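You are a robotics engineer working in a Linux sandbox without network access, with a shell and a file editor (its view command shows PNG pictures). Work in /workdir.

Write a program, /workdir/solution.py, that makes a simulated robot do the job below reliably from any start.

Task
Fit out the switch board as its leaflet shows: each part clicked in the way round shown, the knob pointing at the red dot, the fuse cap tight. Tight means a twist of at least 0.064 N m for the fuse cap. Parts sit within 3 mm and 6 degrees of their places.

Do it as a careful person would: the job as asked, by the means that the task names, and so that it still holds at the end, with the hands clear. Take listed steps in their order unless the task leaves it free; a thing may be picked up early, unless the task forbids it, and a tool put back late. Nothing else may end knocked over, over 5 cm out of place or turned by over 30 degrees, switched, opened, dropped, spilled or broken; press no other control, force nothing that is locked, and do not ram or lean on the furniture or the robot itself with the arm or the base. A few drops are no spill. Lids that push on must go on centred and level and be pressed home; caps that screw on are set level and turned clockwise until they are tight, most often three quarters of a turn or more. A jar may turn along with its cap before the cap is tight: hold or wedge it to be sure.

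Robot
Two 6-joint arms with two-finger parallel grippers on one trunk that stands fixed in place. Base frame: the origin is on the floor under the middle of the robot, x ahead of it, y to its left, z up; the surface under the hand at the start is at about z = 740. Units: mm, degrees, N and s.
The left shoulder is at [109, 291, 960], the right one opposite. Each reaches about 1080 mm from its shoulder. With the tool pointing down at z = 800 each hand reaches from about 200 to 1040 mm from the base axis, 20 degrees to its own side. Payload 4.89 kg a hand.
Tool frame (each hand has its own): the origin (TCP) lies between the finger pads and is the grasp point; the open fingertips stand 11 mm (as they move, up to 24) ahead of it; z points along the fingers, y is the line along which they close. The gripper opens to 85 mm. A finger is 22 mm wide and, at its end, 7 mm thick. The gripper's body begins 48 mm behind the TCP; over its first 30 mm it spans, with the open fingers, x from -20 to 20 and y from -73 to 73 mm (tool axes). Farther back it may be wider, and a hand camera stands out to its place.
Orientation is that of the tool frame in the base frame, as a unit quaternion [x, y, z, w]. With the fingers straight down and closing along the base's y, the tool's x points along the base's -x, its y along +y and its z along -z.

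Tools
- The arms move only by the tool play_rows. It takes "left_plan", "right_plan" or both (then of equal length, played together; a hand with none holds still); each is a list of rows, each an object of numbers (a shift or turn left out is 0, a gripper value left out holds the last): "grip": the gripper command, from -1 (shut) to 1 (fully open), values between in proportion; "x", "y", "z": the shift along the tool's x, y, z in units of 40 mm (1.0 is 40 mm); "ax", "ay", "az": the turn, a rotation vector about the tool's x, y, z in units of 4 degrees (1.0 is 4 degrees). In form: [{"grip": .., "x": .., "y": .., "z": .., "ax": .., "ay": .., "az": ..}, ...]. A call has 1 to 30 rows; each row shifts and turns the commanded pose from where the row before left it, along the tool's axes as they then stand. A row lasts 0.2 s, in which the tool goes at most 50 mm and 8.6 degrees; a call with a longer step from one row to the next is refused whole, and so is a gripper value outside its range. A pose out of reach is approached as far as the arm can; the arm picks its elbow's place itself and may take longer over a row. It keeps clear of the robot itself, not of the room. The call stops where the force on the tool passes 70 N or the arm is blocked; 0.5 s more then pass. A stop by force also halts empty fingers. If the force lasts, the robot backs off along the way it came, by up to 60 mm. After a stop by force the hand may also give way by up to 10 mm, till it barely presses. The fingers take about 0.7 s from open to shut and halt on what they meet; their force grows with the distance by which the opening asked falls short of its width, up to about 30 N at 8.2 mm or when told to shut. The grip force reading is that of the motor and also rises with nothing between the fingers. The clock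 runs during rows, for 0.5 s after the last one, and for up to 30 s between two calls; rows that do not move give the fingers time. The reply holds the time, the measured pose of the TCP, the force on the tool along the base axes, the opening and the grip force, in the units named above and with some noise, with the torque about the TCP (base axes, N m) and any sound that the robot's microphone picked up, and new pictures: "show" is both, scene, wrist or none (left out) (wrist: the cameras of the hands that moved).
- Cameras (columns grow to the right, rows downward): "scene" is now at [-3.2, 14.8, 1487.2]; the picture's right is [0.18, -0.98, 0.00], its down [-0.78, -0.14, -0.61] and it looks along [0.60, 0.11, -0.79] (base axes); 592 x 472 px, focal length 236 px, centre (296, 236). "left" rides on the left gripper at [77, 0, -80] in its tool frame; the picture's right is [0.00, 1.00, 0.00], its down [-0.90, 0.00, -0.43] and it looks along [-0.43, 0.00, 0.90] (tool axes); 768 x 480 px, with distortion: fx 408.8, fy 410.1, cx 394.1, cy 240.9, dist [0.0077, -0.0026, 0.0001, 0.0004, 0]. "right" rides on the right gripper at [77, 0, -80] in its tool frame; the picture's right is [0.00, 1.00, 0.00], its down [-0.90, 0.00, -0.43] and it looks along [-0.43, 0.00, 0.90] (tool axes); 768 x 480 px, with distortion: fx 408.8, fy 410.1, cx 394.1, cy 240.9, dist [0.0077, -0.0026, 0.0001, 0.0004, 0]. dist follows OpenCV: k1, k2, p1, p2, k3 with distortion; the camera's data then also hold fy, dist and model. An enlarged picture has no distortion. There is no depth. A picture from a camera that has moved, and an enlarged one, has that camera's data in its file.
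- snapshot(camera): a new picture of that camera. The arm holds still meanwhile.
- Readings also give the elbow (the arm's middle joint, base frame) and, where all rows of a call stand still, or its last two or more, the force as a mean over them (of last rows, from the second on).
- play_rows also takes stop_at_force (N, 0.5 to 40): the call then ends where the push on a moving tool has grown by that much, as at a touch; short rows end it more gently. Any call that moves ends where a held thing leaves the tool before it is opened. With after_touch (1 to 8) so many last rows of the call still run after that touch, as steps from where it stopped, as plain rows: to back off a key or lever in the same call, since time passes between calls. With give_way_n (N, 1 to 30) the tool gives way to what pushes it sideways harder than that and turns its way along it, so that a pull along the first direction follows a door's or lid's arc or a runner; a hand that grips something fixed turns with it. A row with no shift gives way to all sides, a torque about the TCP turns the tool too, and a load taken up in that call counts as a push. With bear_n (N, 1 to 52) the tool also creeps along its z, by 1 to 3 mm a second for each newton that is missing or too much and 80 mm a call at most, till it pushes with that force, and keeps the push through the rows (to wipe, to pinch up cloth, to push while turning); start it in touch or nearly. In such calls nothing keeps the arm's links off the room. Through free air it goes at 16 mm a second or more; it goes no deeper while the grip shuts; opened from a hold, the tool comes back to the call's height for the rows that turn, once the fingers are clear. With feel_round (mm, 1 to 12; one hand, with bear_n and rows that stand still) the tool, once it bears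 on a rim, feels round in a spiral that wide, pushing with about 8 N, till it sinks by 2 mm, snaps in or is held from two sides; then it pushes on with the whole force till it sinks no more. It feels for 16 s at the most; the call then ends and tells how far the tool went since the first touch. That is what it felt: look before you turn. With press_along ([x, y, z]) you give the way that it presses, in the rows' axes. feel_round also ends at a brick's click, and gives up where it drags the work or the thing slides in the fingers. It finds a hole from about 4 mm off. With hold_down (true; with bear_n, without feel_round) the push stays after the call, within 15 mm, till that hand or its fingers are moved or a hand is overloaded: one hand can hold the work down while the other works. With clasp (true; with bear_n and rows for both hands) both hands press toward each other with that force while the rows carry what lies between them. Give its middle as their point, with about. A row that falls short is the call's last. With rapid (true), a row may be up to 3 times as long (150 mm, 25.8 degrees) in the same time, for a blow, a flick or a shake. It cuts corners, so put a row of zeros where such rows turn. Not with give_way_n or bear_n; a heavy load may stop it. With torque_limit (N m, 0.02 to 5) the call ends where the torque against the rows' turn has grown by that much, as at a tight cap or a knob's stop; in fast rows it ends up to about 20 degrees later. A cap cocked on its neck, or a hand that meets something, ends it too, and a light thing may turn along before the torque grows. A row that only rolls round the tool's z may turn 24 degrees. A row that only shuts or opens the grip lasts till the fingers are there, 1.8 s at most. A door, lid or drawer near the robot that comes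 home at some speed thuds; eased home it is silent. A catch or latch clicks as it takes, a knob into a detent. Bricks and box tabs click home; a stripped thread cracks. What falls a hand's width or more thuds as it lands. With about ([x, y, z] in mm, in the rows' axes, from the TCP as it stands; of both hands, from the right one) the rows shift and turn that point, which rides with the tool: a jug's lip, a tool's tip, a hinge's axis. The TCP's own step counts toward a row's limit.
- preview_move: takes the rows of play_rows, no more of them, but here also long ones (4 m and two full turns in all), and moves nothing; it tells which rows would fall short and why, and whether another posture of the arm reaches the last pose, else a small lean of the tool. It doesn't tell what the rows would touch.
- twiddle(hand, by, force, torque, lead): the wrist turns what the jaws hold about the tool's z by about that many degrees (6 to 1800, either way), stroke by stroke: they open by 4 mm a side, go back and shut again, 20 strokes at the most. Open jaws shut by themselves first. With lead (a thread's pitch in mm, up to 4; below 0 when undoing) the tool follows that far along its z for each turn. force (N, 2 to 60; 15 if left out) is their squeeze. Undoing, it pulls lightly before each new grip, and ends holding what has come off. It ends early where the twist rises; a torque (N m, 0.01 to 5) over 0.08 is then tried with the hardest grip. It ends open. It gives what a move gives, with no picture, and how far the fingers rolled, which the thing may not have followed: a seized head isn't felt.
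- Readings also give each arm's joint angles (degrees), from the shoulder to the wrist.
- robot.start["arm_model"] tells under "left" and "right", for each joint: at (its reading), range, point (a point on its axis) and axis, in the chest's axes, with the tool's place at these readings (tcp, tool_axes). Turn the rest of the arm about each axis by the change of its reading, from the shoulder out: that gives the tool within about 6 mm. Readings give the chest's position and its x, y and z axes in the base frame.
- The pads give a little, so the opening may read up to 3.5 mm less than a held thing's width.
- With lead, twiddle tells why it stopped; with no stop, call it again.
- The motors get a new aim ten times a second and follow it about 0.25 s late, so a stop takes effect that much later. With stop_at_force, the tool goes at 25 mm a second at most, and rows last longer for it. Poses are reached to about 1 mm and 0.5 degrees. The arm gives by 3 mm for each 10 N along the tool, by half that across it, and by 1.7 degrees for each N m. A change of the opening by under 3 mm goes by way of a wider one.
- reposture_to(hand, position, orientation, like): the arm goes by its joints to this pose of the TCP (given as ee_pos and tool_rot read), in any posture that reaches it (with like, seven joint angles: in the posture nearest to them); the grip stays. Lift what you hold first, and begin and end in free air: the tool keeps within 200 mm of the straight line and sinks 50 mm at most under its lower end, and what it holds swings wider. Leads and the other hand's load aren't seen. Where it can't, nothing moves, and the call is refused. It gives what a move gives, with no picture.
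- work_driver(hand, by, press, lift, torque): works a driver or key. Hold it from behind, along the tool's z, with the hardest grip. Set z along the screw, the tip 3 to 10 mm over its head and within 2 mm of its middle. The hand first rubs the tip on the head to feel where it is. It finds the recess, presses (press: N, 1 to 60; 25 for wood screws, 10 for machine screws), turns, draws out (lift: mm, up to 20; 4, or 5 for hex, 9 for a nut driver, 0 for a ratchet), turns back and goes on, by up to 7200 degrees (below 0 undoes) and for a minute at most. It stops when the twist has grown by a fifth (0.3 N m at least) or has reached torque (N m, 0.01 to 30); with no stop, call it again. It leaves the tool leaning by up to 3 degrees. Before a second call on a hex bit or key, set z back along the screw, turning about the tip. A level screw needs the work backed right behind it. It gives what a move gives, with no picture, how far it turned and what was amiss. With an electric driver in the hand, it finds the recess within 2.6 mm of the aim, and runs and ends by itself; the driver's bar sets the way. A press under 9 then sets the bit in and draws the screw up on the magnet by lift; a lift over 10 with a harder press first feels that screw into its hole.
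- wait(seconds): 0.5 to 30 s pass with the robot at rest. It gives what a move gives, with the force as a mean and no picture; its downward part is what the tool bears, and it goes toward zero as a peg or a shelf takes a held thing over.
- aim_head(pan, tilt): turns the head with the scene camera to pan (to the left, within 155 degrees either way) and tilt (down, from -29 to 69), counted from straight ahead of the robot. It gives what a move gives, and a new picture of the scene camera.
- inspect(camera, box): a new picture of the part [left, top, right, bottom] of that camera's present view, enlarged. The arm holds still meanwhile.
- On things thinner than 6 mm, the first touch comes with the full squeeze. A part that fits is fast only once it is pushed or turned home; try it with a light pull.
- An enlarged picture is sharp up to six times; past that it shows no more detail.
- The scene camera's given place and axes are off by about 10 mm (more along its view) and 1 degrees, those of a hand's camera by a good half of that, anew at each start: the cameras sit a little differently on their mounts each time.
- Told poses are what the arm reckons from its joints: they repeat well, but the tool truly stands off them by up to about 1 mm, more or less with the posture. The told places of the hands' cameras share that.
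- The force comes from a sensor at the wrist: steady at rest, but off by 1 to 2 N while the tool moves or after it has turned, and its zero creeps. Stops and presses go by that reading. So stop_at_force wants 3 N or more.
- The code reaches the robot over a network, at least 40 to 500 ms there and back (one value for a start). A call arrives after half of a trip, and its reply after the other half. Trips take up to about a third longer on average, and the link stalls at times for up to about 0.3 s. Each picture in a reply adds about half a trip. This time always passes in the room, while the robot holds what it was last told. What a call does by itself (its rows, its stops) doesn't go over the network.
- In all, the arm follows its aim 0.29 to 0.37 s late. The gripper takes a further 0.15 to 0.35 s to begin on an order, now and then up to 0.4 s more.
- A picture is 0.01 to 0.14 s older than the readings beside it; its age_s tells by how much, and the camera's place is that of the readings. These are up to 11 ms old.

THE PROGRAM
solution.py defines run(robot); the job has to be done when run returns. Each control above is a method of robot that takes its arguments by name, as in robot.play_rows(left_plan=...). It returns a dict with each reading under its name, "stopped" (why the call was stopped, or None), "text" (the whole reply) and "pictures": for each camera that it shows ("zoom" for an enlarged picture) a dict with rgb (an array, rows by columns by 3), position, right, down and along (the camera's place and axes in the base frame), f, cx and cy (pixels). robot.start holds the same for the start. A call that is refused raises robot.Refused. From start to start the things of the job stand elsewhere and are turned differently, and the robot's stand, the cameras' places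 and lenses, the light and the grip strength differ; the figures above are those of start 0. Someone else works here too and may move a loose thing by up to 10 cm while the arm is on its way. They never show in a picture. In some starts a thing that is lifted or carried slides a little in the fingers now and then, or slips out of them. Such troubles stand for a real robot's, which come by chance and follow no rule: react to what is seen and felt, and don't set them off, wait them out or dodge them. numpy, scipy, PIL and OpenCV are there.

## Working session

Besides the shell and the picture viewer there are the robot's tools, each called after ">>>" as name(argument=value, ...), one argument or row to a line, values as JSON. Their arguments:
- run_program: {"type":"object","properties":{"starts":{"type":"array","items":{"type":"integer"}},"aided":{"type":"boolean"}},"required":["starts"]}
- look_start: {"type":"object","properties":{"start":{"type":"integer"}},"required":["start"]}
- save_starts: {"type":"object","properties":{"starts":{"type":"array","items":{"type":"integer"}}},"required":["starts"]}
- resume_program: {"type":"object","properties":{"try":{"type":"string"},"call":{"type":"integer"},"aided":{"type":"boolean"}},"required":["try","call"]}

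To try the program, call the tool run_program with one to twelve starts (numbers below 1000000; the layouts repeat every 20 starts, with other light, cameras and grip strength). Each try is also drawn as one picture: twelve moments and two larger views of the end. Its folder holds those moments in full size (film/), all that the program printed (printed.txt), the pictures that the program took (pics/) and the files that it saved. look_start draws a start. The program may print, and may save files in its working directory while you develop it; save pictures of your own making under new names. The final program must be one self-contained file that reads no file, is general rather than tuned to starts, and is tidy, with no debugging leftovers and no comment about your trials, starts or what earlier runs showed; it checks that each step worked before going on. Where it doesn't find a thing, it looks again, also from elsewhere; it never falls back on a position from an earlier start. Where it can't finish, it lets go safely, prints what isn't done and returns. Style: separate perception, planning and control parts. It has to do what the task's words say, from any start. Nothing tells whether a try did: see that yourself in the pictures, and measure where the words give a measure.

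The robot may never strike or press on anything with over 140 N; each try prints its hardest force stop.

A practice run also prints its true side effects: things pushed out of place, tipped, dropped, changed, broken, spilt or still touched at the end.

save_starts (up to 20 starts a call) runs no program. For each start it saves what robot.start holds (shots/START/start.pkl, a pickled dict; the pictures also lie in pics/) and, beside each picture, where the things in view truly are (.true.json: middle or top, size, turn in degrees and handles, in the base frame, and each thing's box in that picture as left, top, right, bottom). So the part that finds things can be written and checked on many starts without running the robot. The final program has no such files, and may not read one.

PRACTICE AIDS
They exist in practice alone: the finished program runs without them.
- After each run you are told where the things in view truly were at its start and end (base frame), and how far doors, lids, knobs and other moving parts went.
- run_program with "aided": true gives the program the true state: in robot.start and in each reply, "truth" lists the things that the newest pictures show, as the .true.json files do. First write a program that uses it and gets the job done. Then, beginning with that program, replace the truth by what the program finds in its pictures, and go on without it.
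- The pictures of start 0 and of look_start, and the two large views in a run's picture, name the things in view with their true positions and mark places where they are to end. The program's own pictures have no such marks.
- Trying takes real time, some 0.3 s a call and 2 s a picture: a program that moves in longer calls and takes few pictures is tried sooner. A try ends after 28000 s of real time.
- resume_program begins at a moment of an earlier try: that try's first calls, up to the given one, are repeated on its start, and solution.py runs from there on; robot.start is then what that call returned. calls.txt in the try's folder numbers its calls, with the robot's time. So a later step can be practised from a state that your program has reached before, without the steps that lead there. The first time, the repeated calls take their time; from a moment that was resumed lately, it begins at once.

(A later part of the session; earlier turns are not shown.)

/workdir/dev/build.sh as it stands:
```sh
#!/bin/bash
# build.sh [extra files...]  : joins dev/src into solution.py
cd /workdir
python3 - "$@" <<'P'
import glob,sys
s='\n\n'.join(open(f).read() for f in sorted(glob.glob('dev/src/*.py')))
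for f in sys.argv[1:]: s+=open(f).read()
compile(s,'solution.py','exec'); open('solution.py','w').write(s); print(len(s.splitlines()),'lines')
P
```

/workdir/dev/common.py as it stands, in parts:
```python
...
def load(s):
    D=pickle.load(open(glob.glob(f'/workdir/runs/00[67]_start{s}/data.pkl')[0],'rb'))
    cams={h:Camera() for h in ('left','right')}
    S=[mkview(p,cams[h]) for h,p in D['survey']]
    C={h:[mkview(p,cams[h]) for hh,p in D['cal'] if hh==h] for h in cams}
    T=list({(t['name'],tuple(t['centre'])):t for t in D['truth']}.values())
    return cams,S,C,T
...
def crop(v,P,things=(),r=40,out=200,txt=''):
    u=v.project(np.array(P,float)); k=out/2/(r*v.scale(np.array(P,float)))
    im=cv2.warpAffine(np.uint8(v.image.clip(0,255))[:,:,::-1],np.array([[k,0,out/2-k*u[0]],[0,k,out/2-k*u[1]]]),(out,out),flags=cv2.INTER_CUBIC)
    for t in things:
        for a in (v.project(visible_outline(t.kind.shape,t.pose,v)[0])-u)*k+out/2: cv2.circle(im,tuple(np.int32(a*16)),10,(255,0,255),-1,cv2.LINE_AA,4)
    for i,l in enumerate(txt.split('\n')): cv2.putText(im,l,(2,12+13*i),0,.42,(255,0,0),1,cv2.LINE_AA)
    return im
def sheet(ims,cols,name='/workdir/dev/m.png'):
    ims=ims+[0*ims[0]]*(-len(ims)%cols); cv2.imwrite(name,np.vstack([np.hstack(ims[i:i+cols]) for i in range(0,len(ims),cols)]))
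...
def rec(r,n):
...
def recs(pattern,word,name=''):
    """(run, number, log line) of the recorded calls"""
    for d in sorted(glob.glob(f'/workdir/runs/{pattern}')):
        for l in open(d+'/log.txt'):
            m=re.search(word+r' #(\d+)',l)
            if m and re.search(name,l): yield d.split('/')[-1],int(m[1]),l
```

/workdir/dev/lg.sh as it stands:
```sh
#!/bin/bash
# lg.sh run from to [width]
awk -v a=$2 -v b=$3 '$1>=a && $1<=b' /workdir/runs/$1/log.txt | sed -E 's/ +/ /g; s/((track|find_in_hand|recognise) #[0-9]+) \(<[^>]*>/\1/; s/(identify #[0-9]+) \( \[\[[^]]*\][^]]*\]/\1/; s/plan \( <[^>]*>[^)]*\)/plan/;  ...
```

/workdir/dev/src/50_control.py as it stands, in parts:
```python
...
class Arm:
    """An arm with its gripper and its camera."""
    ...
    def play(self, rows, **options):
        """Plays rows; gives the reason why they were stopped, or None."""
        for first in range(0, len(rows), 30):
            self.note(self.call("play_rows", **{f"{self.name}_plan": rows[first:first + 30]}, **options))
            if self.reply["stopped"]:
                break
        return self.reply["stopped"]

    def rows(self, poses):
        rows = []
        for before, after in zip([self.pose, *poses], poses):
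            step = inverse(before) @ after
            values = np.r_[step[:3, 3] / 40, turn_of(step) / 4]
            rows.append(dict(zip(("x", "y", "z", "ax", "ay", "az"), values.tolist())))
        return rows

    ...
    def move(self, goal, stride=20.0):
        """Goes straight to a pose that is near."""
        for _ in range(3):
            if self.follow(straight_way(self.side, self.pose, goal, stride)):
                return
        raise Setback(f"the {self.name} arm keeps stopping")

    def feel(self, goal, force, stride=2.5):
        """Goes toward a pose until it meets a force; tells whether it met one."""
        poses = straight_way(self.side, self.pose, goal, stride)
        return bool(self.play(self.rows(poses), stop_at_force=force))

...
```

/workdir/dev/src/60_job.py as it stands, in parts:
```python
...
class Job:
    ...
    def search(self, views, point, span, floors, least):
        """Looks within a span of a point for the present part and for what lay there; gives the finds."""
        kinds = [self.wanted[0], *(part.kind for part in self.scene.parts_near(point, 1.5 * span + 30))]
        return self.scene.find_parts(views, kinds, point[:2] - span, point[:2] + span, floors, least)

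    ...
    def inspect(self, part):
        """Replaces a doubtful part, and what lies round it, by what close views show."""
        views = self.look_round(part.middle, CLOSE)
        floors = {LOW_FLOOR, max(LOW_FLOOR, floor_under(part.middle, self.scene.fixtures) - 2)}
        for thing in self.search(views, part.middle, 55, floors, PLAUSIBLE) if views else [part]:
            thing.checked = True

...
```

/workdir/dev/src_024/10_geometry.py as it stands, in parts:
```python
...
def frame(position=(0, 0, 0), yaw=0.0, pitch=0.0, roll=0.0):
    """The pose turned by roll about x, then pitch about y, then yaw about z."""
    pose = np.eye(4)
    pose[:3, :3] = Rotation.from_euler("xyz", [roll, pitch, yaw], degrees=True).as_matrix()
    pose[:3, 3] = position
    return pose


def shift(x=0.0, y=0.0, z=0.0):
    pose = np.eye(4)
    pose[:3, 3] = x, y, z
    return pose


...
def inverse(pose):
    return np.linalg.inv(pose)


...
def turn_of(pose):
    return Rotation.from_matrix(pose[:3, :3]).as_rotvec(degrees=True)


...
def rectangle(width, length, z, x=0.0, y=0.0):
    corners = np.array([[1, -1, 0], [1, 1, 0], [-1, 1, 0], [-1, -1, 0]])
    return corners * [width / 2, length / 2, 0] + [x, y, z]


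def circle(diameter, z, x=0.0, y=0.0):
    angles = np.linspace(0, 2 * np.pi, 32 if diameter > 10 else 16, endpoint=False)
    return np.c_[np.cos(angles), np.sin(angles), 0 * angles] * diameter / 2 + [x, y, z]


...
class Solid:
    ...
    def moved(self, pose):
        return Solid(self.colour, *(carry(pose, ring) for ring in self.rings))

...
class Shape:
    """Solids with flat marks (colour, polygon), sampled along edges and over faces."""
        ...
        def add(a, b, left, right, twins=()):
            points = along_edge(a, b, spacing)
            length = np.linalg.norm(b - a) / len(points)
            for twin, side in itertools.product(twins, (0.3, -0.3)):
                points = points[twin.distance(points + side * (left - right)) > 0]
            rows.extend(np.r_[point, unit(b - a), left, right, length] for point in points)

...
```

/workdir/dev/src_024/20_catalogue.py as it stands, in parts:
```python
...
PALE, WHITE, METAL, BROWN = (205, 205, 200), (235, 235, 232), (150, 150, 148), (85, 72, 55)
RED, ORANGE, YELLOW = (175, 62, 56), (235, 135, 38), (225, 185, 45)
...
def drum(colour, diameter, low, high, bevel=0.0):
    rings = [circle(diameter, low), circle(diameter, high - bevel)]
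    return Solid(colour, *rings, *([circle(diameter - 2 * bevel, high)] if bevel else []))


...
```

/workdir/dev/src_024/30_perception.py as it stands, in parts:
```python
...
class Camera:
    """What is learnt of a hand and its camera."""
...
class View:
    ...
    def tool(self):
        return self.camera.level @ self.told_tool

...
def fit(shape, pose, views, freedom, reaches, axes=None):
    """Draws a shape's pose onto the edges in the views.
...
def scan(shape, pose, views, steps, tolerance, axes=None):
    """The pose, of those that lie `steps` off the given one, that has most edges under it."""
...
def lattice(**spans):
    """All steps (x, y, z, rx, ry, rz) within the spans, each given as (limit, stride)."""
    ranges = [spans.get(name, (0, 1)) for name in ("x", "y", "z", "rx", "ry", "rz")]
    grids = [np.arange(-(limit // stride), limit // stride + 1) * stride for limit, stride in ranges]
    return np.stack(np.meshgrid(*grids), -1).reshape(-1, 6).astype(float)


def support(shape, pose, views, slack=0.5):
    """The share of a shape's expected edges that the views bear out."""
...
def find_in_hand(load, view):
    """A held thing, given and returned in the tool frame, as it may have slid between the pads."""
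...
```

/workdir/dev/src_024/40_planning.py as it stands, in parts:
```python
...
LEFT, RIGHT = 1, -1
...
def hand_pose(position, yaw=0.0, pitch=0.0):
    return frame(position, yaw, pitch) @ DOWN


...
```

```bash
cd /workdir; dev/lg.sh 024_start40 554 700 200 | head -60; echo; dev/lg.sh 024_start43 548 634 200 | head -40
```

```text
554 find_board #88 ( (v127 v128) P) -> None <P [549.4 68.5 740. ] y-185.5 t0.0 s0.73> 
554 find_parts #89 -> (<regulator knob [ 419.1 -157.1 740. ] y-144.1 t0.0 s0.96>) TRUE {('regulator knob', (419.0, -156.0, 747.0), -144.0, 0)} 
554 >> fit_part ( regulator knob)
554 plan -> (T(regulator knob s-1 w26.9 o38.9 [[ 419.1 -157.1 765.8] y65.9 t0.0] [[501.2 38.1 838.1] y24.5 t0.0]) True) 
556 recognise #90 v129) -> <regulator knob [ 418.8 -157.5 740. ] y-142.6 t0.0 s1.01> TRUE regulator knob d[-0.2 -1.5 0.5] y-144.0 t0 chkTrue 
556 plan -> (T(regulator knob s-1 w26.9 o38.9 [[ 418.8 -157.5 765.8] y67.4 t0.0] [[501.2 38.1 838.1] y24.5 t0.0]) True) 
558 feel (R [[ 418.8 -157.5 765.8] y67.4 t0.0] 5) -> False at [ 0.1 -0.1 0.1] [-0.3 -0.2 0.2] F[-0.7, 0.8, 0.5] 
559 grasp (R <regulator knob [-0. 0. 25.9] y-150.0 t180.0 s1.00> 26.90) -> None 26.8 
563 find_in_hand #91 v131) -> <regulator knob [ 0. -0.2 24.8] y-148.9 t179.0 s0.94> slid [ 0.1 -0.1 -1.1] [ 0.1 -1. 1.1] TRUE regulator knob d[-0.4 -0.7 0.4] y173.0 t1 
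563 track #92 (v130 v131)) -> <P [549.1 67.9 740. ] y-185.7 t0.0 s0.78> TRUE P d[ 0.1 -0.1 16.1] y174.0 t0 
563 aim ( R regulator knob) -> [[501.2 37.9 832.1] y25.5 t1.0] 
566 feel (R [[501.2 37.9 829.1] y25.5 t1.0] 6) -> True at [ 0.1 0.3 10.8] [-0.1 -0. 0.2] F[0.5, 0.0, 0.2] 
567 feel (R [[501.2 37.9 829.1] y25.5 t1.0] 10) -> True at [ 0.1 0.2 10. ] [-0.1 -0. 0.1] F[-0.7, 0.5, 0.3] 
570 find_in_hand #93 v133) -> <regulator knob [ 0.6 -0.1 24.3] y-148.9 t176.6 s0.93> slid [-0. 0. -0.5] [0. 4.4 0. ] TRUE regulator knob d[-0.2 -1.2 0.7] y173.0 t5 
570 track #94 (v132 v133)) -> <P [549.1 67.8 740. ] y-185.7 t0.0 s0.77> TRUE P d[ 0.1 -0.1 16.1] y174.0 t0 
570 aim ( R regulator knob) -> [[500.1 37.2 831.6] y25.5 t3.4] 
573 feel (R [[501.5 37.2 828.6] y25.5 t3.4] 6) -> True at [-0.4 -0.2 11.6] [-0.3 0.3 -0.3] F[-0.4, -0.6, 0.3] 
574 feel (R [[501.5 37.2 828.6] y25.5 t3.4] 10) -> True at [0.5 0.5 8.6] [ 0.2 -0.2 0.2] F[-1.1, 0.2, 0.2] 
577 find_in_hand #95 v135) -> <regulator knob [ 1.1 0. 25.3] y-145.8 t173.2 s0.57> slid [0.1 0.1 1. ] [-0.1 3.4 3.2] TRUE regulator knob d[-0.5 -0.7 -1.2] y169.0 t21 
577 track #96 (v134 v135)) -> <P [549.1 67.8 740. ] y-185.7 t0.0 s0.77> TRUE P d[ 0.1 -0.2 16.1] y174.0 t0 
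577 aim ( R regulator knob) -> [[499.1 36.6 832.5] y28.7 t6.8] 
580 feel (R [[499.1 38. 829.5] y28.7 t6.8] 6) -> True at [ 0.4 -1.1 4.9] [ 0.1 0.1 -0. ] F[0.4, 0.8, 1.9] 
585 ! play_rows ['heard: snap']
585 feel (R [[500.8 37.5 840.1] y24.3 t0.0] 12.00) -> True at [-0.1 0.2 5.7] [-0. -0.2 0. ] F[0.7, 0.3, 0.3] 
586 press ( R regulator knob) -> -0.32 
590 track #97 (v136 v137)) -> <P [549.1 67.6 740. ] y-185.7 t0.0 s0.74> TRUE P d[ 0.1 -0.4 16.1] y174.0 t0 
590 identify #98 (v137)) -> <regulator knob [500.6 37.1 807.3] y-182.4 t0.0 s0.68> TRUE regulator knob d[-0.4 -0.8 -0.2] y177.0 t0 
590 check_pointer ( R regulator knob) -> None 
592 END 14 12 0 cpu 154

548 find_parts #84 -> (<regulator knob [ 481.5 -224.6 740. ] y-54.4 t0.0 s0.97>) TRUE {('regulator knob', (481.0, -225.0, 747.0), -54.0, 0)} cpu1.0
548 >> fit_part ( regulator knob)
548 plan -> (T(regulator knob s-1 w26.9 o38.9 [[ 481.5 -224.6 768.3] y50.6 t0.0] [[740.6 -32.9 840.4] y15.5 t0.0]) True) 
550 recognise #85 v128) -> <regulator knob [ 481.5 -224.7 740. ] y-53.4 t0.0 s0.95> TRUE regulator knob d[0.5 0.3 0.5] y-54.0 t0 chkTrue 
550 plan -> (T(regulator knob s-1 w26.9 o38.9 [[ 481.5 -224.7 768.3] y51.6 t0.0] [[740.6 -32.9 840.4] y15.5 t0.0]) True) 
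552 feel (R [[ 481.5 -224.7 768.3] y51.6 t0.0] 5) -> False at [ 0.4 0. -0.3] [0.1 0.1 0.2] F[-0.5, 0.7, 0.8] 
553 grasp (R <regulator knob [ 0.3 -0. 28. ] y-255.0 t180.0 s1.00> 26.90) -> None 26.4 
557 find_in_hand #86 v130) -> <regulator knob [ 0.2 -0.3 26.8] y-255.6 t179.1 s0.90> slid [ 0.1 -0.3 -1.2] [-0. -0.9 -0.6] TRUE regulator knob d[-1.1 0.5 1.4] y-88.0 t0 
557 track #87 (v129 v130)) -> <P [705.1 11.7 739.9] y-89.6 t0.0 s0.70> TRUE P d[ 0.1 -0.3 16. ] y-90.0 t0 
557 aim ( R regulator knob) -> [[741. -32.6 834. ] y14.8 t0.9] 
560 feel (R [[741. -32.6 831. ] y14.8 t0.9] 6) -> True at [-0.4 -0.3 10.4] [ 0.2 0.2 -0.1] F[0.0, -1.0, 1.1] 
561 ! play_rows ['heard: pop']
561 feel (R [[741. -32.6 831. ] y14.8 t0.9] 10) -> True at [-0.2 -0.3 9.7] [-0.1 0.1 0.1] F[-0.5, -0.6, 1.9] 
564 find_in_hand #88 v132) -> <regulator knob [ 0.5 -0.5 27.3] y-255.9 t179.1 s0.87> slid [ 0.2 -0.2 0.5] [ 0. -0. -0.2] TRUE regulator knob d[-0.8 0.4 0.9] y-89.0 t0 
564 track #89 (v131 v132)) -> <P [705.2 11.6 739.9] y-89.7 t0.0 s0.68> TRUE P d[ 0.2 -0.4 16. ] y-90.0 t0 
564 aim ( R regulator knob) -> [[741.2 -32.5 834.5] y14.4 t0.9] 
567 ! play_rows ['heard: snap']
567 feel (R [[742.6 -32.5 831.5] y14.4 t0.9] 6) -> True at [ 0.5 -0.1 12.2] [-0.1 0.1 -0.2] F[0.4, 0.0, 1.9] 
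568 feel (R [[742.6 -32.5 831.5] y14.4 t0.9] 10) -> True at [ 0.5 -0.2 12.1] [0.2 0. 0.1] F[-0.6, 0.2, 0.3] 
571 find_in_hand #90 v134) -> <regulator knob [ 0.7 -0.5 26.9] y-255.9 t179.9 s0.89> slid [ 0.1 0. -0.5] [-0.1 0.9 0. ] TRUE regulator knob d[-0.5 0.3 1.2] y-90.0 t2 
571 track #91 (v133 v134)) -> <P [705.1 11.8 739.9] y-89.7 t0.0 s0.71> TRUE P d[ 0.1 -0.2 16. ] y-90.0 t0 
571 aim ( R regulator knob) -> [[741. -32.4 834.1] y14.4 t0.1] 
574 feel (R [[741. -31. 831.1] y14.4 t0.1] 6) -> True at [ 0.3 -0.6 12.5] [-0. -0. -0.2] F[0.4, -2.1, 0.3] 
575 feel (R [[741. -31. 831.1] y14.4 t0.1] 10) -> True at [ 0.3 -0.7 12.1] [0.3 0.3 0.2] F[-0.7, -1.9, 0.7] 
578 find_in_hand #92 v136) -> <regulator knob [ 0.8 -0.4 26.8] y-255.9 t179.7 s0.89> slid [ 0. 0.1 -0. ] [-0.1 0.2 0. ] TRUE regulator knob d[-1. 0. 0.9] y-90.0 t1 
578 track #93 (v135 v136)) -> <P [705.2 11.4 739.9] y-89.6 t0.0 s0.71> TRUE P d[ 0.2 -0.6 16. ] y-90.0 t0 
578 aim ( R regulator knob) -> [[741. -32.7 834.1] y14.6 t0.3] 
581 feel (R [[739.6 -32.7 831.1] y14.6 t0.3] 6) -> True at [ 0.5 -0.5 10.2] [ 0. 0.1 -0.1] F[-0.1, -0.1, -0.2] 
582 feel (R [[739.6 -32.7 831.1] y14.6 t0.3] 10) -> True at [ 0.5 -0.4 9.6] [ 0. 0.1 -0.1] F[0.8, 0.2, 2.5] 
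585 find_in_hand #94 v138) -> <regulator knob [ 0.8 -0.3 26.8] y-255.9 t179.8 s0.87> slid [ 0. 0. -0.1] [-0. -0.1 -0.1] TRUE regulator knob d[-0.6 0.3 0.8] y-90.0 t0 
585 track #95 (v137 v138)) -> <P [705.1 11.8 739.9] y-89.6 t0.0 s0.68> TRUE P d[ 0.1 -0.2 16. ] y-90.0 t0 
585 aim ( R regulator knob) -> [[741. -32.4 834. ] y14.4 t0.2] 
588 feel (R [[741. -33.8 831. ] y14.4 t0.2] 6) -> True at [-0.2 0.3 11.4] [0. 0.2 0.1] F[0.0, 1.5, 1.9] 
589 feel (R [[741. -33.8 831. ] y14.4 t0.2] 10) -> True at [-0.3 0.6 11.1] [0. 0. 0.1] F[-0.3, 0.9, 0.3] 
592 find_in_hand #96 v140) -> <regulator knob [ 0.5 -0.3 26.6] y-256.6 t179.6 s0.83> slid [-0.2 -0. -0.1] [-0.1 -0.5 -0.6] TRUE regulator knob d[-0.6 -0.1 0.7] y-90.0 t2 
592 track #97 (v139 v140)) -> <P [705.2 11.6 739.9] y-89.7 t0.0 s0.70> TRUE P d[ 0.2 -0.3 16. ] y-90.0 t0 
592 aim ( R regulator knob) -> [[741. -32.5 833.9] y13.8 t0.4] 
595 feel (R [[742.9 -30.7 830.9] y13.8 t0.4] 6) -> True at [ 0.3 -0.8 12.8] [ 0.2 0.1 -0.2] F[-0.2, -0.6, 0.5] 
596 feel (R [[742.9 -30.7 830.9] y13.8 t0.4] 10) -> True at [ 0.6 -0.6 12.6] [0.3 0.2 0. ] F[0.7, -0.8, 0.2] 
599 find_in_hand #98 v142) -> <regulator knob [ 0.9 -0.1 26.5] y-255.8 t178.4 s0.88> slid [ 0.1 0.2 -0.1] [-0.1 2. 0.8] TRUE regulator knob d[-0.5 0.5 1.2] y-90.0 t3 
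```

```bash
cd /workdir; for d in runs/022* runs/023* runs/024*; do n=$(grep -n "fit_part.*knob" $d/log.txt | tail -1 | cut -d: -f1); [ -z "$n" ] && continue; echo == $d; tail -n +$n $d/log.txt | grep -E "find_in_hand|feel" | sed -E 's/ +/ /g; s/find_in_hand (#[0-9]+).*-> <[^>]* (s[0-9.]+)>/hand \1 \2/; s/feel .*\) ->/feel/' | cut -c1-150 | head -5 | tail -n +2; done
```

```text
== runs/022_start20
 342 686.0 hand #53 s0.90 slid [ 0.2 0.1 -0.6] [ 0.1 -0.6 -0.4] TRUE regulator knob d[-0.1 1. 1.2] y175.0 t0 
 345 691.4 feel True at [-0.1 0.5 4.1] [-0.2 -0. 0. ] F[0.9, 0.8, -0.6] 
 350 699.1 feel True at [-0.2 -0. 5.8] [-0. -0.2 0.1] F[0.1, 0.0, 1.6] 
== runs/022_start21
 317 660.7 hand #51 s0.92 slid [ 0.1 -0.2 -0.3] [-0. -0.7 -1.4] TRUE regulator knob d[-0.4 1.6 1. ] y-92.0 t0 
 320 666.3 feel True at [-0.1 0.5 3.2] [-0.2 -0.1 0. ] F[-0.9, 0.6, -2.4] 
 325 674.3 feel True at [0.1 0.1 5.8] [ 0. -0.2 -0.2] F[0.6, -0.7, 1.1] 
== runs/022_start23
 323 626.7 hand #52 s0.90 slid [ 0.2 -0.5 -0.8] [ 0.2 -0.8 -0.4] TRUE regulator knob d[0.3 1.1 0.7] y-89.0 t0 
 326 631.0 feel True at [-0.2 0. 10.4] [ 0.1 -0.1 -0.1] F[-0.2, 0.3, -0.5] 
 327 632.7 feel False at [0. 0.7 3.6] [-0.5 0.1 -0.1] F[-1.2, -0.6, 7.6] 
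 332 640.6 feel True at [0.9 0.6 5.9] [-0.1 -0. -0.1] F[-0.3, -0.2, 1.4] 
== runs/022_start27
 310 633.5 hand #49 s0.90 slid [ 0.2 -0.3 -0.9] [-0.1 -0.6 -0.2] TRUE regulator knob d[0. 2.1 1.1] y-92.0 t0 
 313 638.9 feel True at [ 0.3 -0.3 3.6] [-0.2 0.3 -0.1] F[0.9, 0.2, 0.4] 
 318 646.9 feel True at [-0.3 0.1 5.6] [-0.1 -0. 0.2] F[-0.3, -0.4, 1.4] 
== runs/023_start24
 311 661.4 hand #48 s0.90 slid [ 0.3 -0.1 -1.1] [-0.1 -0.9 2.8] TRUE regulator knob d[-0.9 -1.3 0.5] y-88.0 t0 
 314 666.6 feel True at [ 0.1 0.3 10.6] [ 0. -0.1 0.1] F[-0.6, -0.6, 0.5] 
 315 668.3 feel True at [ 0.2 0.2 10.1] [0.1 0.4 0.1] F[-0.9, -1.0, 0.4] 
 318 669.6 hand #50 s0.91 slid [0.1 0. 0.1] [-0.1 1.2 0.2] TRUE regulator knob d[-0.4 -0.8 0.5] y-86.0 t2 
== runs/023_start28
 337 647.6 hand #54 s0.88 slid [ 0.4 0.1 -0.2] [ 0.1 -0.5 0.2] TRUE regulator knob d[0.4 0.8 0.4] y-93.0 t0 
 340 652.6 feel True at [ 0.5 -0.4 3.2] [ 0.1 0.1 -0.1] F[1.0, 0.4, -1.8] 
 345 660.0 feel True at [-0.3 0.3 5.8] [-0.1 0. 0.1] F[0.3, -0.1, 1.2] 
== runs/023_start31
 345 752.8 hand #54 s0.91 slid [ 0.4 0.6 -0.7] [-0.1 -0.8 0.1] TRUE regulator knob d[-0.3 0.2 0.3] y-172.0 t0 
 348 757.8 feel True at [ 0.2 -0. 10.5] [0. 0.4 0.3] F[-0.6, -1.1, 0.8] 
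 349 759.3 feel True at [-0.4 -0.1 9.7] [ 0. -0.1 0.3] F[-0.5, -0.7, -0.7] 
 352 760.6 hand #56 s0.91 slid [-0.2 -0.1 -0.5] [-0. 0.3 -0. ] TRUE regulator knob d[-0.4 -0.6 1.1] y-173.0 t1 
== runs/023_start34
 371 733.1 hand #60 s0.94 slid [ 0.3 -0.2 -0.4] [ 0.2 -0.4 -1.2] TRUE regulator knob d[-0. -0.2 0.4] y0.0 t1 
 374 737.9 feel True at [-0.2 -0.2 3.1] [ 0.1 0.3 -0.1] F[-0.1, -0.4, 0.1] 
 379 744.8 feel False at [0.2 0.1 5.4] [0.3 0.1 0.2] F[-2.6, -1.1, 9.8] 
== runs/023_start36
 308 724.8 hand #48 s0.93 slid [ 0.3 0.2 -0.9] [ 0.1 -0.3 -1. ] TRUE regulator knob d[-0.1 -0.5 0.8] y21.0 t0 
 311 731.4 feel True at [-0.4 -0.4 4. ] [-0.1 -0. -0.1] F[-0.8, -1.8, 0.3] 
 316 740.5 feel False at [-0. -0.3 5.7] [-0.1 -0.3 -0.2] F[-2.9, -1.3, 8.8] 
== runs/023_start39
 336 666.5 hand #52 s0.90 slid [0.5 0.1 0. ] [-0. -0.5 -0. ] TRUE regulator knob d[ 0.1 -0.8 0.3] y-92.0 t1 
 339 671.1 feel True at [-0. -0.1 2.4] [-0.3 -0.1 0.3] F[0.8, 0.8, -1.1] 
 344 678.5 feel True at [ 0.4 -1.1 5.8] [-0.2 0. 0. ] F[0.1, 0.2, 1.3] 
== runs/024_start40
 563 1178.0 hand #91 s0.94 slid [ 0.1 -0.1 -1.1] [ 0.1 -1. 1.1] TRUE regulator knob d[-0.4 -0.7 0.4] y173.0 t1 
 566 1182.2 feel True at [ 0.1 0.3 10.8] [-0.1 -0. 0.2] F[0.5, 0.0, 0.2] 
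 567 1183.6 feel True at [ 0.1 0.2 10. ] [-0.1 -0. 0.1] F[-0.7, 0.5, 0.3] 
 570 1184.7 hand #93 s0.93 slid [-0. 0. -0.5] [0. 4.4 0. ] TRUE regulator knob d[-0.2 -1.2 0.7] y173.0 t5 
== runs/024_start41
 480 1098.0 hand #75 s0.93 slid [ 0.3 -0.1 -0.7] [-0.1 -0.5 -1.2] TRUE regulator knob d[-0.5 0.5 1.1] y-92.0 t1 
 483 1102.8 feel True at [ 0.9 -1. 23.1] [-0.1 0.1 0. ] F[0.7, -0.8, 2.5] 
 484 1104.6 feel True at [ 0.3 -1.1 23.3] [-0.1 -0.2 0. ] F[0.0, -0.5, 2.0] 
 487 1105.9 hand #77 s0.80 slid [-0.2 0. -3.5] [0. 5.1 4.3] TRUE regulator knob d[-0.6 0.7 0.7] y-94.0 t11 
== runs/024_start42
 564 1255.8 feel True at [ 0.7 -0.4 17.3] [ 0.2 -0. 0.1] F[-1.5, -0.3, 2.3] 
== runs/024_start43
 649 1331.2 hand #110 s0.94 slid [ 0.4 -0.2 -0.7] [ 0.2 -0.3 1.1] TRUE regulator knob d[ 0.1 -0.2 0.5] y-91.0 t1 
 652 1335.5 feel True at [-0.3 -0.2 10.8] [-0.3 -0. -0.1] F[0.4, -1.3, 0.3] 
 653 1336.9 feel True at [-0.3 0. 10.3] [-0.1 -0. -0.1] F[0.5, 0.1, -0.4] 
 656 1338.0 hand #112 s0.91 slid [ 0.3 -0.2 -0.3] [0.1 3.2 0. ] TRUE regulator knob d[-0. -0.6 0.1] y-90.0 t4 
== runs/024_start45
 544 1112.7 hand #88 s0.90 slid [-0.2 0.2 -1.3] [ 0. -0.4 -0.4] TRUE regulator knob d[0.3 1.6 1. ] y-178.0 t0 
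 547 1117.0 feel True at [ 0.7 0.5 10.7] [ 0.1 -0.1 -0.3] F[1.6, 0.7, -0.7] 
 548 1118.8 feel True at [0.4 0.4 4.2] [ 0.4 -0.2 0.5] F[0.0, 0.1, -0.1] 
 553 1126.2 feel True at [0.8 0.4 5.7] [ 0.2 -0.3 -0.5] F[0.7, 0.3, 0.9] 
== runs/024_start47
 817 1581.9 hand #163 s0.92 slid [ 0.3 -0.5 -0.8] [ 0. -0.5 0.4] TRUE regulator knob d[28.7 2.8 0.6] y-91.0 t0 
 820 1586.3 feel True at [-0.2 0.5 10.5] [-0.1 0.1 -0.1] F[-0.7, -0.3, 0.2] 
 821 1587.8 feel True at [-0.4 -0. 9.8] [0.2 0.2 0.3] F[-1.1, -1.0, -0.5] 
 824 1588.9 hand #165 s0.92 slid [ 0.1 0.1 -0.1] [ 0. 0. -0.1] TRUE regulator knob d[29.4 2.6 0.5] y-91.0 t0 
```

```bash
cd /workdir; cat > dev/t17.py <<'P'
exec(open('/workdir/dev/common.py').read())
import collections
R=collections.defaultdict(list); H=collections.defaultdict(list)
for d in sorted(glob.glob('runs/02[234]*')):
    if 'start47' in d: continue
    yaw=None; fresh=False; L=open(d+'/log.txt').read().splitlines()
    for i,l in enumerate(L):
        m=re.search(r'plan .*T\((.*?) s(-?1) w.*?\] y(\S+) t([\d.]+)\] .*?\] y(\S+) t([\d.]+)\]',l)
        if m: yaw=float(m[3]); tilt=float(m[4]); yaw2=float(m[5])
        if ' grasp ' in l: fresh=True
        m=re.search(r'(recognise|find_in_hand) #.*-> <([a-z ]+) \[.* TRUE ([a-z ]+) d\[(.*?)\]',l)
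        if m and yaw is not None and tilt<5 and m[2] in m[3]:
            e=np.array([float(x) for x in m[4].split()])
            if np.abs(e[:2]).max()>5: continue
            if m[1]=='recognise': R[m[2]].append(e@hand_pose((0,0,0),yaw)[:3,:3])
            elif fresh:
                fresh=False; s=re.search(r'slid \[(.*?)\] \[(.*?)\]',l)
                H[m[2]].append(np.r_[e@hand_pose((0,0,0),yaw2)[:3,:3],[float(x) for x in (s[1]+' '+s[2]).split()]])
for k in R: print(k.ljust(16),len(R[k]),'rec',np.mean(R[k],0),np.std(R[k],0),'| hand',np.mean(H[k],0)[:3],np.std(H[k],0)[:3],'slid',np.median(H[k],0)[3:])
P
python3 dev/t17.py; python3 - <<'P'
import json,glob
for f in glob.glob('/workdir/shots/0/pics/*scene*.true.json')[:1]:
    J=json.load(open(f))
    for t in (J if isinstance(J,list) else J.get('things',J)):
        if any(w in str(t) for w in ('knob','cap','regul')): print(t)
P
```

```text
light switch     25 rec [-0.21 -0.17  0.01] [0.4  0.47 0.06] | hand [-0.26  0.    0.22] [0.55 0.48 0.54] slid [-0.3   0.1   0.5   0.05  0.3   0.  ]
fan regulator    9 rec [ 0.02  0.07 -0.5 ] [0.37 0.55 0.  ] | hand [-0.41  0.06  0.01] [0.51 0.51 0.39] slid [-0.1  0.1  0.2  0.1  0.2 -0.1]
indicator lamp   10 rec [-0.1  0.2  0. ] [0.35 0.6  0.  ] | hand [-0.44 -0.03  0.27] [0.5 0.4 0.4] slid [-0.1  0.   0.1  0.1  0.4  0. ]
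fuse holder      10 rec [-0.14  0.02  0.  ] [0.35 0.48 0.  ] | hand [-0.39 -0.04  0.37] [0.55 0.45 0.43] slid [-0.2 -0.2  0.7  0.   0.9 -0.1]
power switch     10 rec [ 0.05 -0.06 -0.  ] [0.47 0.4  0.  ] | hand [-0.43 -0.03  0.19] [0.48 0.39 0.43] slid [-0.45  0.    0.4   0.    0.25  0.05]
blank module     13 rec [-0.24 -0.01  0.09] [0.36 0.53 0.17] | hand [-0.05  0.25  0.18] [0.49 0.38 0.38] slid [ 0.   0.1  0.  -0.1  0.3  0. ]
socket module    10 rec [-0.25 -0.07  0.  ] [0.45 0.4  0.  ] | hand [-0.32  0.05  0.06] [0.56 0.37 0.29] slid [-0.1 -0.2  0.5  0.1  0.1  0. ]
face plate       9 rec [0.82 0.02 0.94] [0.34 0.25 0.32] | hand [0.55 0.   0.96] [0.68 0.45 0.58] slid [ 0.1  -0.1  -0.3  -0.05  0.25  0.  ]
fuse             9 rec [ 0.27  0.06 -0.  ] [0.51 0.41 0.  ] | hand [-0.08 -0.18  0.34] [0.86 0.46 0.53] slid [ 0.15 -0.15  0.25  0.    0.75  0.  ]
fuse cap         9 rec [ 0.37  0.02 -0.  ] [0.36 0.37 0.  ] | hand [ 0.5   0.06 -0.23] [0.57 0.57 0.3 ] slid [ 0.1   0.   -0.05  0.   -0.25  0.  ]
regulator knob   13 rec [ 0.32  0.02 -0.5 ] [0.55 0.37 0.  ] | hand [ 0.75 -0.15 -0.74] [0.72 0.41 0.36] slid [ 0.3 -0.1 -0.7  0.  -0.6 -0.4]
{'name': 'fan regulator', 'centre': [425.0, 458.0, 760.0], 'size': [45.0, 45.0, 41.0], 'yaw': 179.0, 'tilt': 0, 'foot_top_z': [740.0, 781.0], 'box': [189, 245, 207, 260]}
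{'name': 'fuse cap', 'centre': [530.0, -336.0, 753.0], 'size': [19.0, 19.0, 18.0], 'yaw': -171.0, 'tilt': 0, 'foot_top_z': [744.0, 762.0], 'box': [410, 258, 417, 265]}
{'name': 'regulator knob', 'centre': [428.0, -148.0, 747.0], 'size': [27.0, 27.0, 15.0], 'yaw': -143.0, 'tilt': 0, 'foot_top_z': [740.0, 755.0], 'box': [358, 274, 366, 283]}
```

```bash
cd /workdir; cat > dev/t18.py <<'P'
exec(open('/workdir/dev/common.py').read())
ims=[]
for r,n in (('022_start27',49),('024_start43',86),('024_start40',91)):
    load,v=rec(r,n); t=find_in_hand(load,v)
    P=load.moved(v.tool).middle
    ims+=[crop(v,P,[],22,500),crop(v,P,[load.moved(v.tool)],22,500,'prior'),crop(v,P,[t.moved(v.tool)],22,500,'fit')]
sheet(ims,3)
P
python3 dev/t18.py
```

```text
(no output)
```

View /workdir/dev/m.png

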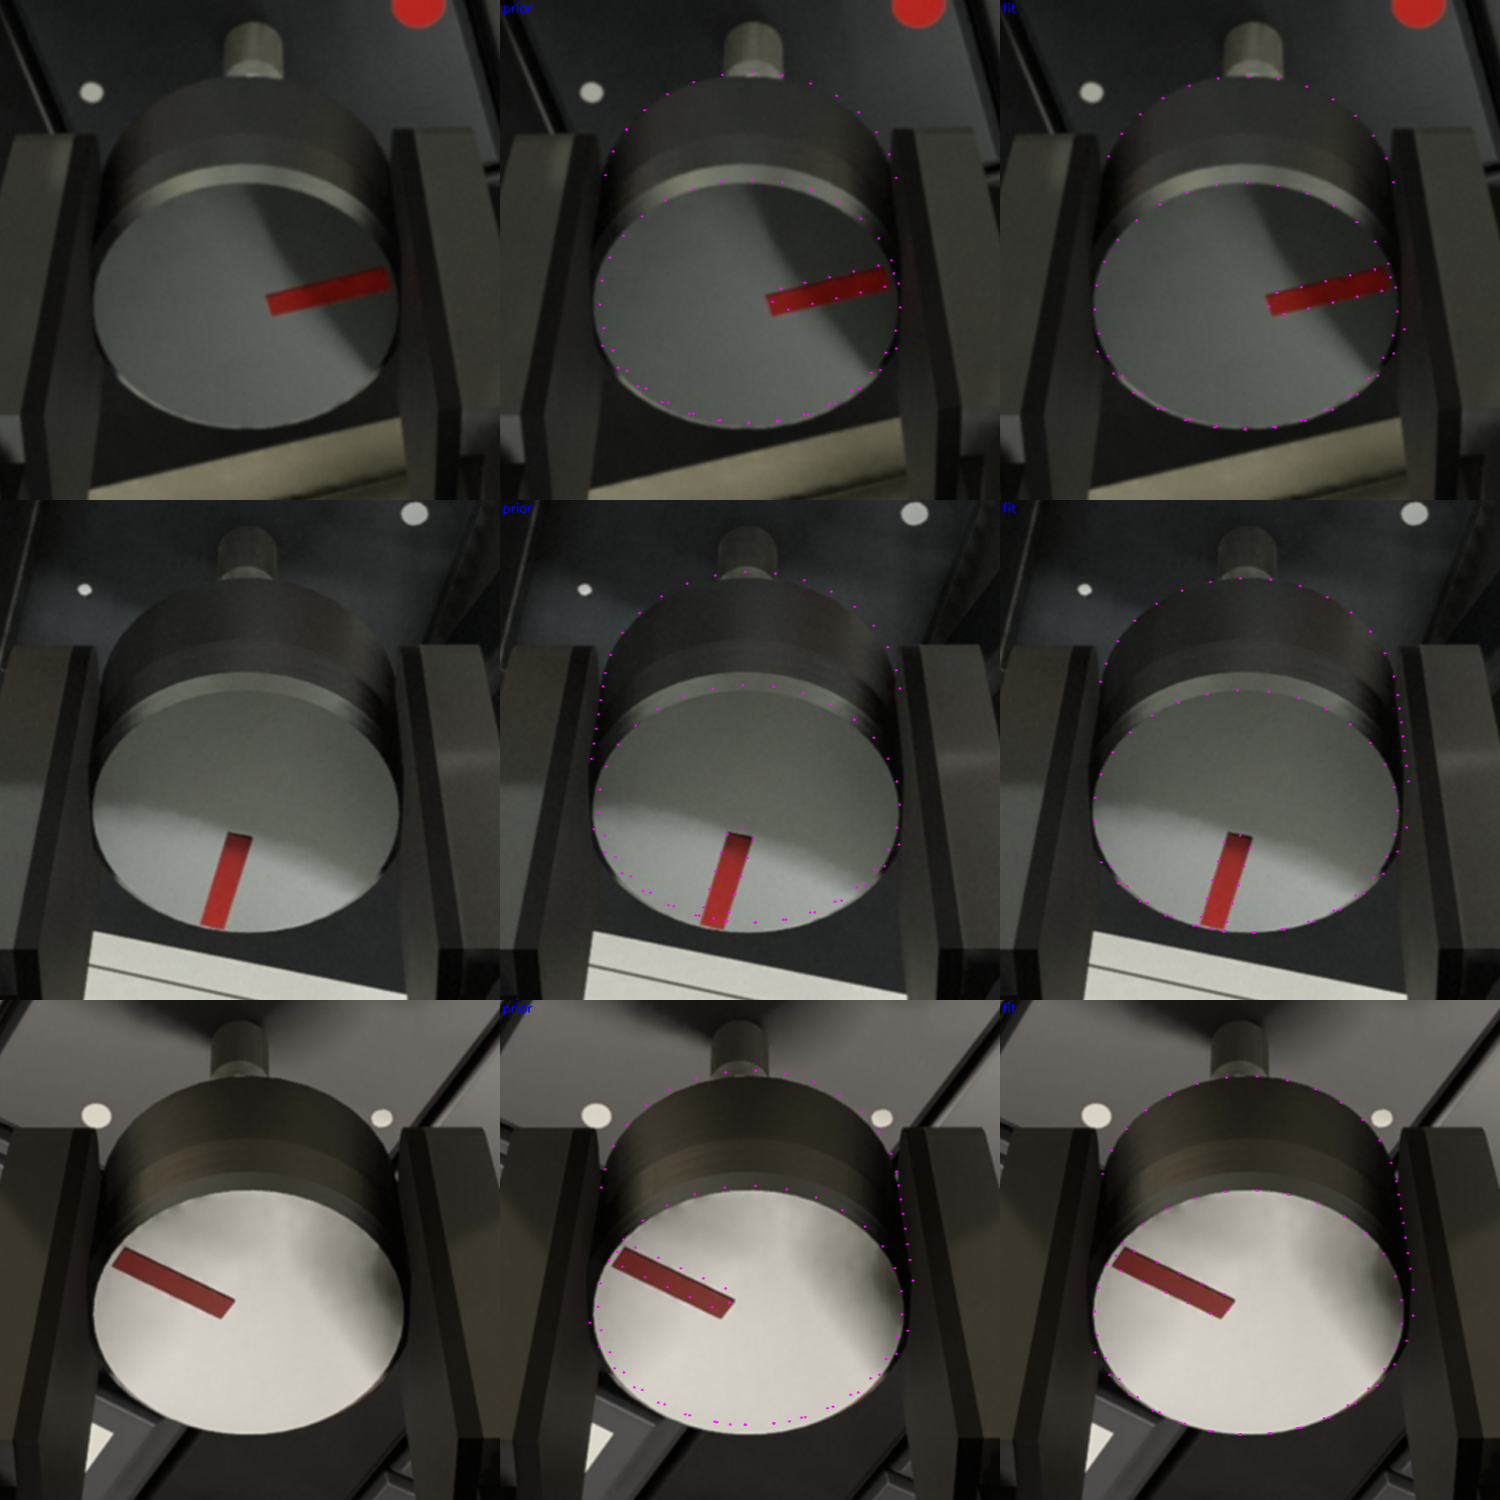

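```bash
cd /workdir; cat > dev/t18.py <<'P'
exec(open('/workdir/dev/common.py').read())
def data(name):
    D=[];seen=set()
    for r,n,l in recs('02[234]*','find_in_hand',r'\(<'+name+r' \['):
        if 'start47' in r or r in seen: continue
        load,v=rec(r,n); g=[g for g in v.truth if g['name']==name]
        if g and g[0]['tilt']<3: D.append((load,v,g[0])); seen.add(r)
    return D
def test(D,shape,tag):
    E=[]
    for load,v,g in D:
        axes=v.tool@shift(z=14)
        pose=scan(shape,v.tool@load.pose,[v],lattice(z=(12,.5)),.6)
        row=[]
        for fr in ((3,.3,3,.5,2,4),(.3,.3,3,.5,2,4)):
            p=fit(shape,pose,[v],fr,(1.5,.8,.5),axes)
            row+=[*((p[:3,3]-[*g['centre'][:2],g['centre'][2]-shape.height/2])@v.tool[:3,:3])[::2],turn_of(inverse(v.tool)@p@inverse(load.pose))[1]]
        E.append(row+[support(shape,p,[v],.2)])
    print(tag,len(E),np.mean(E,0),np.std(E,0))
D=data('regulator knob')
for d,t,h in ((26.8,24.7,15),(27,25,15),(27,25.2,15),(27,25,14.6),(27,25,14)):
    test(D,Shape([drum(METAL,d,0,h,(d-t)/2)],[(PALE,circle(t,h+.05)),(RED,rectangle(2.2,10.2,h+.2,y=7))]),(d,t,h))
D=data('fuse cap')
for d,t,h in ((19,17,18),(19,17.2,18),(19,17.4,18),(19.2,17.2,18),(19,17,17.6)):
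    test(D,Shape([drum(METAL,d,0,h,(d-t)/2)],[(PALE,circle(t,h+.05))]),(d,t,h))
P
python3 dev/t18.py
```

```text
(26.8, 24.7, 15) 14 [ 0.94 -0.98 -0.49  0.68 -0.67 -0.54  0.84] [0.73 0.5  0.32 0.81 0.59 0.47 0.06]
(27, 25, 15) 14 [ 0.45 -0.31 -0.15  0.51 -0.38 -0.11  0.87] [0.72 0.43 0.23 0.8  0.47 0.27 0.06]
(27, 25.2, 15) 14 [ 0.22  0.02  0.06  0.48 -0.23  0.3   0.86] [0.69 0.35 0.23 0.8  0.45 0.26 0.06]
(27, 25, 14.6) 14 [ 0.78 -0.74  0.16  0.69 -0.65  0.09  0.86] [0.82 0.7  0.2  0.84 0.64 0.24 0.05]
(27, 25, 14) 14 [ 0.92 -0.77  0.04  0.58 -0.35 -0.12  0.7 ] [1.05 1.3  1.24 0.87 0.83 0.87 0.2 ]
(19, 17, 18) 14 [ 0.56 -0.31 -0.21  0.46 -0.14 -0.11  0.76] [0.65 0.58 0.17 0.55 0.41 0.22 0.1 ]
(19, 17.2, 18) 14 [ 0.37 -0.01  0.12  0.46 -0.06  0.15  0.77] [0.7  0.52 0.18 0.55 0.35 0.29 0.07]
(19, 17.4, 18) 14 [0.3  0.19 0.46 0.48 0.01 0.47 0.76] [0.62 0.43 0.37 0.56 0.33 0.5  0.06]
(19.2, 17.2, 18) 14 [ 0.16  0.17 -0.09  0.33 -0.03 -0.15  0.77] [0.61 0.41 0.17 0.57 0.32 0.44 0.06]
(19, 17, 17.6) 14 [ 0.85 -0.53  0.21  0.54 -0.09  0.14  0.71] [0.69 0.87 0.2  0.55 0.65 0.14 0.1 ]
```

```bash
cd /workdir; sed -n 308,318p runs/023_start24/calls.txt | cut -c1-150; cat > dev/x_knob.py <<'P'


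def run(robot):
    np.set_printoptions(precision=1,suppress=True,linewidth=250)
    arm=Arm.__new__(Arm); arm.robot=robot; arm.sounds=[]; arm.camera=Camera(); arm.reply=robot.start; arm.load=None
    arm.name='left' if robot.start['left_opening']<40 else 'right'; arm.side=LEFT if arm.name=='left' else RIGHT
    G=shift(z=-12)@arm.pose
    def st(): return f"{(arm.pose-G)[:3,3]} F{np.array(arm.reply[arm.name+'_contact_force'])} {arm.sounds}"
    for o in [(0,0),(1,0),(-1,0),(0,1),(0,-1),(-1,-1),(-2,-1),(-1,-2),(-2.5,-2.5)]:
        g=shift(*o)@G
        arm.move(shift(z=18)@g); arm.move(shift(z=12)@g)
        met=arm.feel(shift(z=4)@g,4,1.2); s=f'{o} {met} '+st()
        if met:
            p=shift(z=-3)@arm.pose
            arm.play(arm.rows([p,p]+[p@frame(yaw=a) for a in (15,0,-15,0)*3]+[p,p])); s+=' | '+st()
        arm.move(shift(z=25)@g)
        t=[t for t in robot.inspect(camera=arm.name,box=[0,0,768,480])['truth'] if 'knob' in t['name']]
        print(s,[(k['yaw'],k['tilt']) for k in t])
P
dev/build.sh dev/x_knob.py
```

```text
308 658.1 s play_rows
309 661.4 s play_rows
310 661.6 s inspect
311 661.9 s inspect
312 663.6 s play_rows
313 664.9 s play_rows
314 666.6 s play_rows
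315 668.3 s play_rows
316 669.6 s play_rows
317 669.8 s inspect
318 670.2 s inspect
2051 lines
```

>>> resume_program(
  try="023_start24",
  call=313,
  aided=true,
)

```text
start 24: the program ran to its end; ended at 725 s after 45 calls; force stops 0; side effects: sb knob is still touched; picture: runs/025_start24/film.png
truly, at the start (base frame, mm): mounting panel middle [764.0, -45.0, 768.0], turned -85.0 degrees; white fuse middle [633.0, -325.0, 760.0], turned -90.0 degrees; light switch middle [604.0, 314.0, 762.0], turned -5.0 degrees; light switch middle [530.0, 221.0, 758.0], turned -82.0 degrees; light switch middle [724.0, 267.0, 762.0], turned -90.0 degrees; light switch middle [705.0, 159.0, 762.0], turned -108.0 degrees; fan regulator middle [526.0, 124.0, 760.0], turned 79.0 degrees; fuse holder middle [820.0, 150.0, 763.0], turned 112.0 degrees; indicator lamp middle [919.0, 215.0, 757.0], turned 51.0 degrees; power switch middle [748.0, 222.0, 762.0], turned -78.0 degrees; socket module middle [591.0, 55.0, 756.0], turned -76.0 degrees; blank module middle [637.0, 202.0, 760.0], turned 74.0 degrees; fuse cap middle [544.0, -430.0, 749.0], turned -92.0 degrees; face plate middle [768.0, -325.0, 760.0], turned -90.0 degrees; regulator knob middle [539.0, -186.0, 747.0], turned -100.0 degrees; white parts tray middle [728.0, -325.0, 749.0], turned -90.0 degrees
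truly, at the end (base frame, mm): mounting panel middle [764.0, -45.0, 768.0], turned -85.0 degrees; light switch middle [800.0, -54.0, 793.0], turned -85.0 degrees; light switch middle [799.0, -31.0, 793.0], turned -85.0 degrees; light switch middle [797.0, -9.0, 793.0], turned -85.0 degrees; light switch middle [795.0, 14.0, 793.0], turned -85.0 degrees; fan regulator middle [803.0, -87.0, 795.0], turned -85.0 degrees; fuse holder middle [725.0, 8.0, 794.0], turned -85.0 degrees; indicator lamp middle [727.0, -14.0, 792.0], turned 95.0 degrees; power switch middle [729.0, -37.0, 793.0], turned -85.0 degrees; socket module middle [731.0, -70.0, 791.0], turned -86.0 degrees; blank module middle [734.0, -104.0, 791.0], turned 94.0 degrees; fuse cap middle [725.0, 8.0, 816.0], turned 87.0 degrees; face plate middle [764.0, -45.0, 801.0], turned -85.0 degrees; regulator knob middle [804.0, -87.0, 825.0], turned -86.0 degrees; switch board leaflet middle [988.0, -40.0, 873.0], turned -90.0 degrees; white parts tray middle [728.0, -325.0, 749.0], turned -90.0 degrees
(0, 0) False [0.4 0.3 4. ] F[ 0.2 -0.8 -0.2] [] [(-85.0, 0)]
(1, 0) False [1.6 0.1 4. ] F[-0.5 -0.3  0.3] [] [(-85.0, 0)]
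(-1, 0) False [-1.   0.   4.1] F[ 1.1 -0.4  0.4] [] [(-85.0, 0)]
(0, 1) False [0.1 1.3 3.6] F[-0.4 -0.4 -0.2] [] [(-85.0, 0)]
(0, -1) False [ 0.2 -0.9  4.1] F[-0.2 -0.5 -0.3] [] [(-86.0, 0)]
(-1, -1) False [-0.8 -1.1  4.5] F[-0.9  0.1  1.1] [] [(-86.0, 0)]
(-2, -1) False [-1.8 -2.   4.4] F[0.2 0.6 0.1] [] [(-86.0, 0)]
(-1, -2) False [-0.8 -1.9  3.6] F[0.1 0.2 0. ] [] [(-86.0, 0)]
(-2.5, -2.5) False [-3.1 -2.4  3.8] F[ 0.2  0.6 -0.1] [] [(-86.0, 0)]
```

```bash
cd /workdir; sed -i "s/robot.start\['left_opening'\]<40/abs(robot.start['left_opening']-27)<2/" dev/x_knob.py; dev/build.sh dev/x_knob.py
```

```text
2051 lines
```

>>> resume_program(
  try="023_start24",
  call=313,
  aided=true,
)

```text
start 24: the program ran to its end; ended at 750 s after 52 calls; force stops 0; side effects: sb knob is still touched; picture: runs/026_start24/film.png
truly, at the start (base frame, mm): mounting panel middle [764.0, -45.0, 768.0], turned -85.0 degrees; white fuse middle [633.0, -325.0, 760.0], turned -90.0 degrees; light switch middle [604.0, 314.0, 762.0], turned -5.0 degrees; light switch middle [530.0, 221.0, 758.0], turned -82.0 degrees; light switch middle [724.0, 267.0, 762.0], turned -90.0 degrees; light switch middle [705.0, 159.0, 762.0], turned -108.0 degrees; fan regulator middle [526.0, 124.0, 760.0], turned 79.0 degrees; fuse holder middle [820.0, 150.0, 763.0], turned 112.0 degrees; indicator lamp middle [919.0, 215.0, 757.0], turned 51.0 degrees; power switch middle [748.0, 222.0, 762.0], turned -78.0 degrees; socket module middle [591.0, 55.0, 756.0], turned -76.0 degrees; blank module middle [637.0, 202.0, 760.0], turned 74.0 degrees; fuse cap middle [544.0, -430.0, 749.0], turned -92.0 degrees; face plate middle [768.0, -325.0, 760.0], turned -90.0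 degrees; regulator knob middle [539.0, -186.0, 747.0], turned -100.0 degrees; white parts tray middle [728.0, -325.0, 749.0], turned -90.0 degrees
truly, at the end (base frame, mm): mounting panel middle [764.0, -45.0, 768.0], turned -85.0 degrees; light switch middle [800.0, -54.0, 793.0], turned -85.0 degrees; light switch middle [799.0, -31.0, 793.0], turned -85.0 degrees; light switch middle [797.0, -9.0, 793.0], turned -85.0 degrees; light switch middle [795.0, 14.0, 793.0], turned -85.0 degrees; fan regulator middle [803.0, -87.0, 795.0], turned -85.0 degrees; fuse holder middle [725.0, 8.0, 794.0], turned -85.0 degrees; indicator lamp middle [727.0, -14.0, 792.0], turned 95.0 degrees; power switch middle [729.0, -37.0, 793.0], turned -85.0 degrees; socket module middle [731.0, -70.0, 791.0], turned -86.0 degrees; blank module middle [734.0, -104.0, 791.0], turned 94.0 degrees; fuse cap middle [725.0, 8.0, 816.0], turned 87.0 degrees; face plate middle [764.0, -45.0, 801.0], turned -85.0 degrees; regulator knob middle [801.0, -90.0, 835.0], turned -85.0 degrees; switch board leaflet middle [988.0, -40.0, 873.0], turned -90.0 degrees; white parts tray middle [728.0, -325.0, 749.0], turned -90.0 degrees
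(0, 0) True [-0.3  0.2  8.2] F[-0.5 -0.1  0.6] [] | [-0.2  0.2  4.7] F[-3.4 -1.1  0.3] [] [(-86.0, 0)]
(1, 0) True [0.6 0.2 9. ] F[-0.9  0.2  0.3] [] | [0.4 0.2 8.5] F[-4.1 -1.1  4.2] [] [(-86.0, 0)]
(-1, 0) False [-0.9  0.   4.3] F[-0.1  0.1 -0.2] [] [(-85.0, 1)]
(0, 1) True [-0.1  0.9  8.8] F[ 0.  -0.3  0.7] [] | [-0.4  0.5  5.5] F[-3.1 -3.   0.5] [] [(-85.0, 0)]
(0, -1) True [ 0.  -0.7  8.6] F[-0.7  0.   0.3] [] | [-0.6 -0.8  5.1] F[-0.1  2.2 -0.8] [] [(-86.0, 1)]
(-1, -1) False [-0.7 -0.4  4.5] F[0.3 0.5 0.2] [] [(-85.0, 1)]
(-2, -1) True [-1.7 -0.7  8.9] F[0.7 0.7 0.2] [] | [-1.6 -0.3  8.4] F[3.  3.  2.9] [] [(-85.0, 1)]
(-1, -2) True [-0.9 -1.3  9. ] F[0.4 1.4 0.2] [] | [-1.1 -0.6  6.4] F[ 0.2  2.5 -0.3] [] [(-86.0, 1)]
(-2.5, -2.5) True [-2.9 -2.9 10.1] F[ 0.5  0.1 -0.1] ['pop', 'snap'] | [-2.6 -2.1  9.7] F[-0.1 -0.1  5.2] ['pop', 'snap'] [(-85.0, 0)]
```

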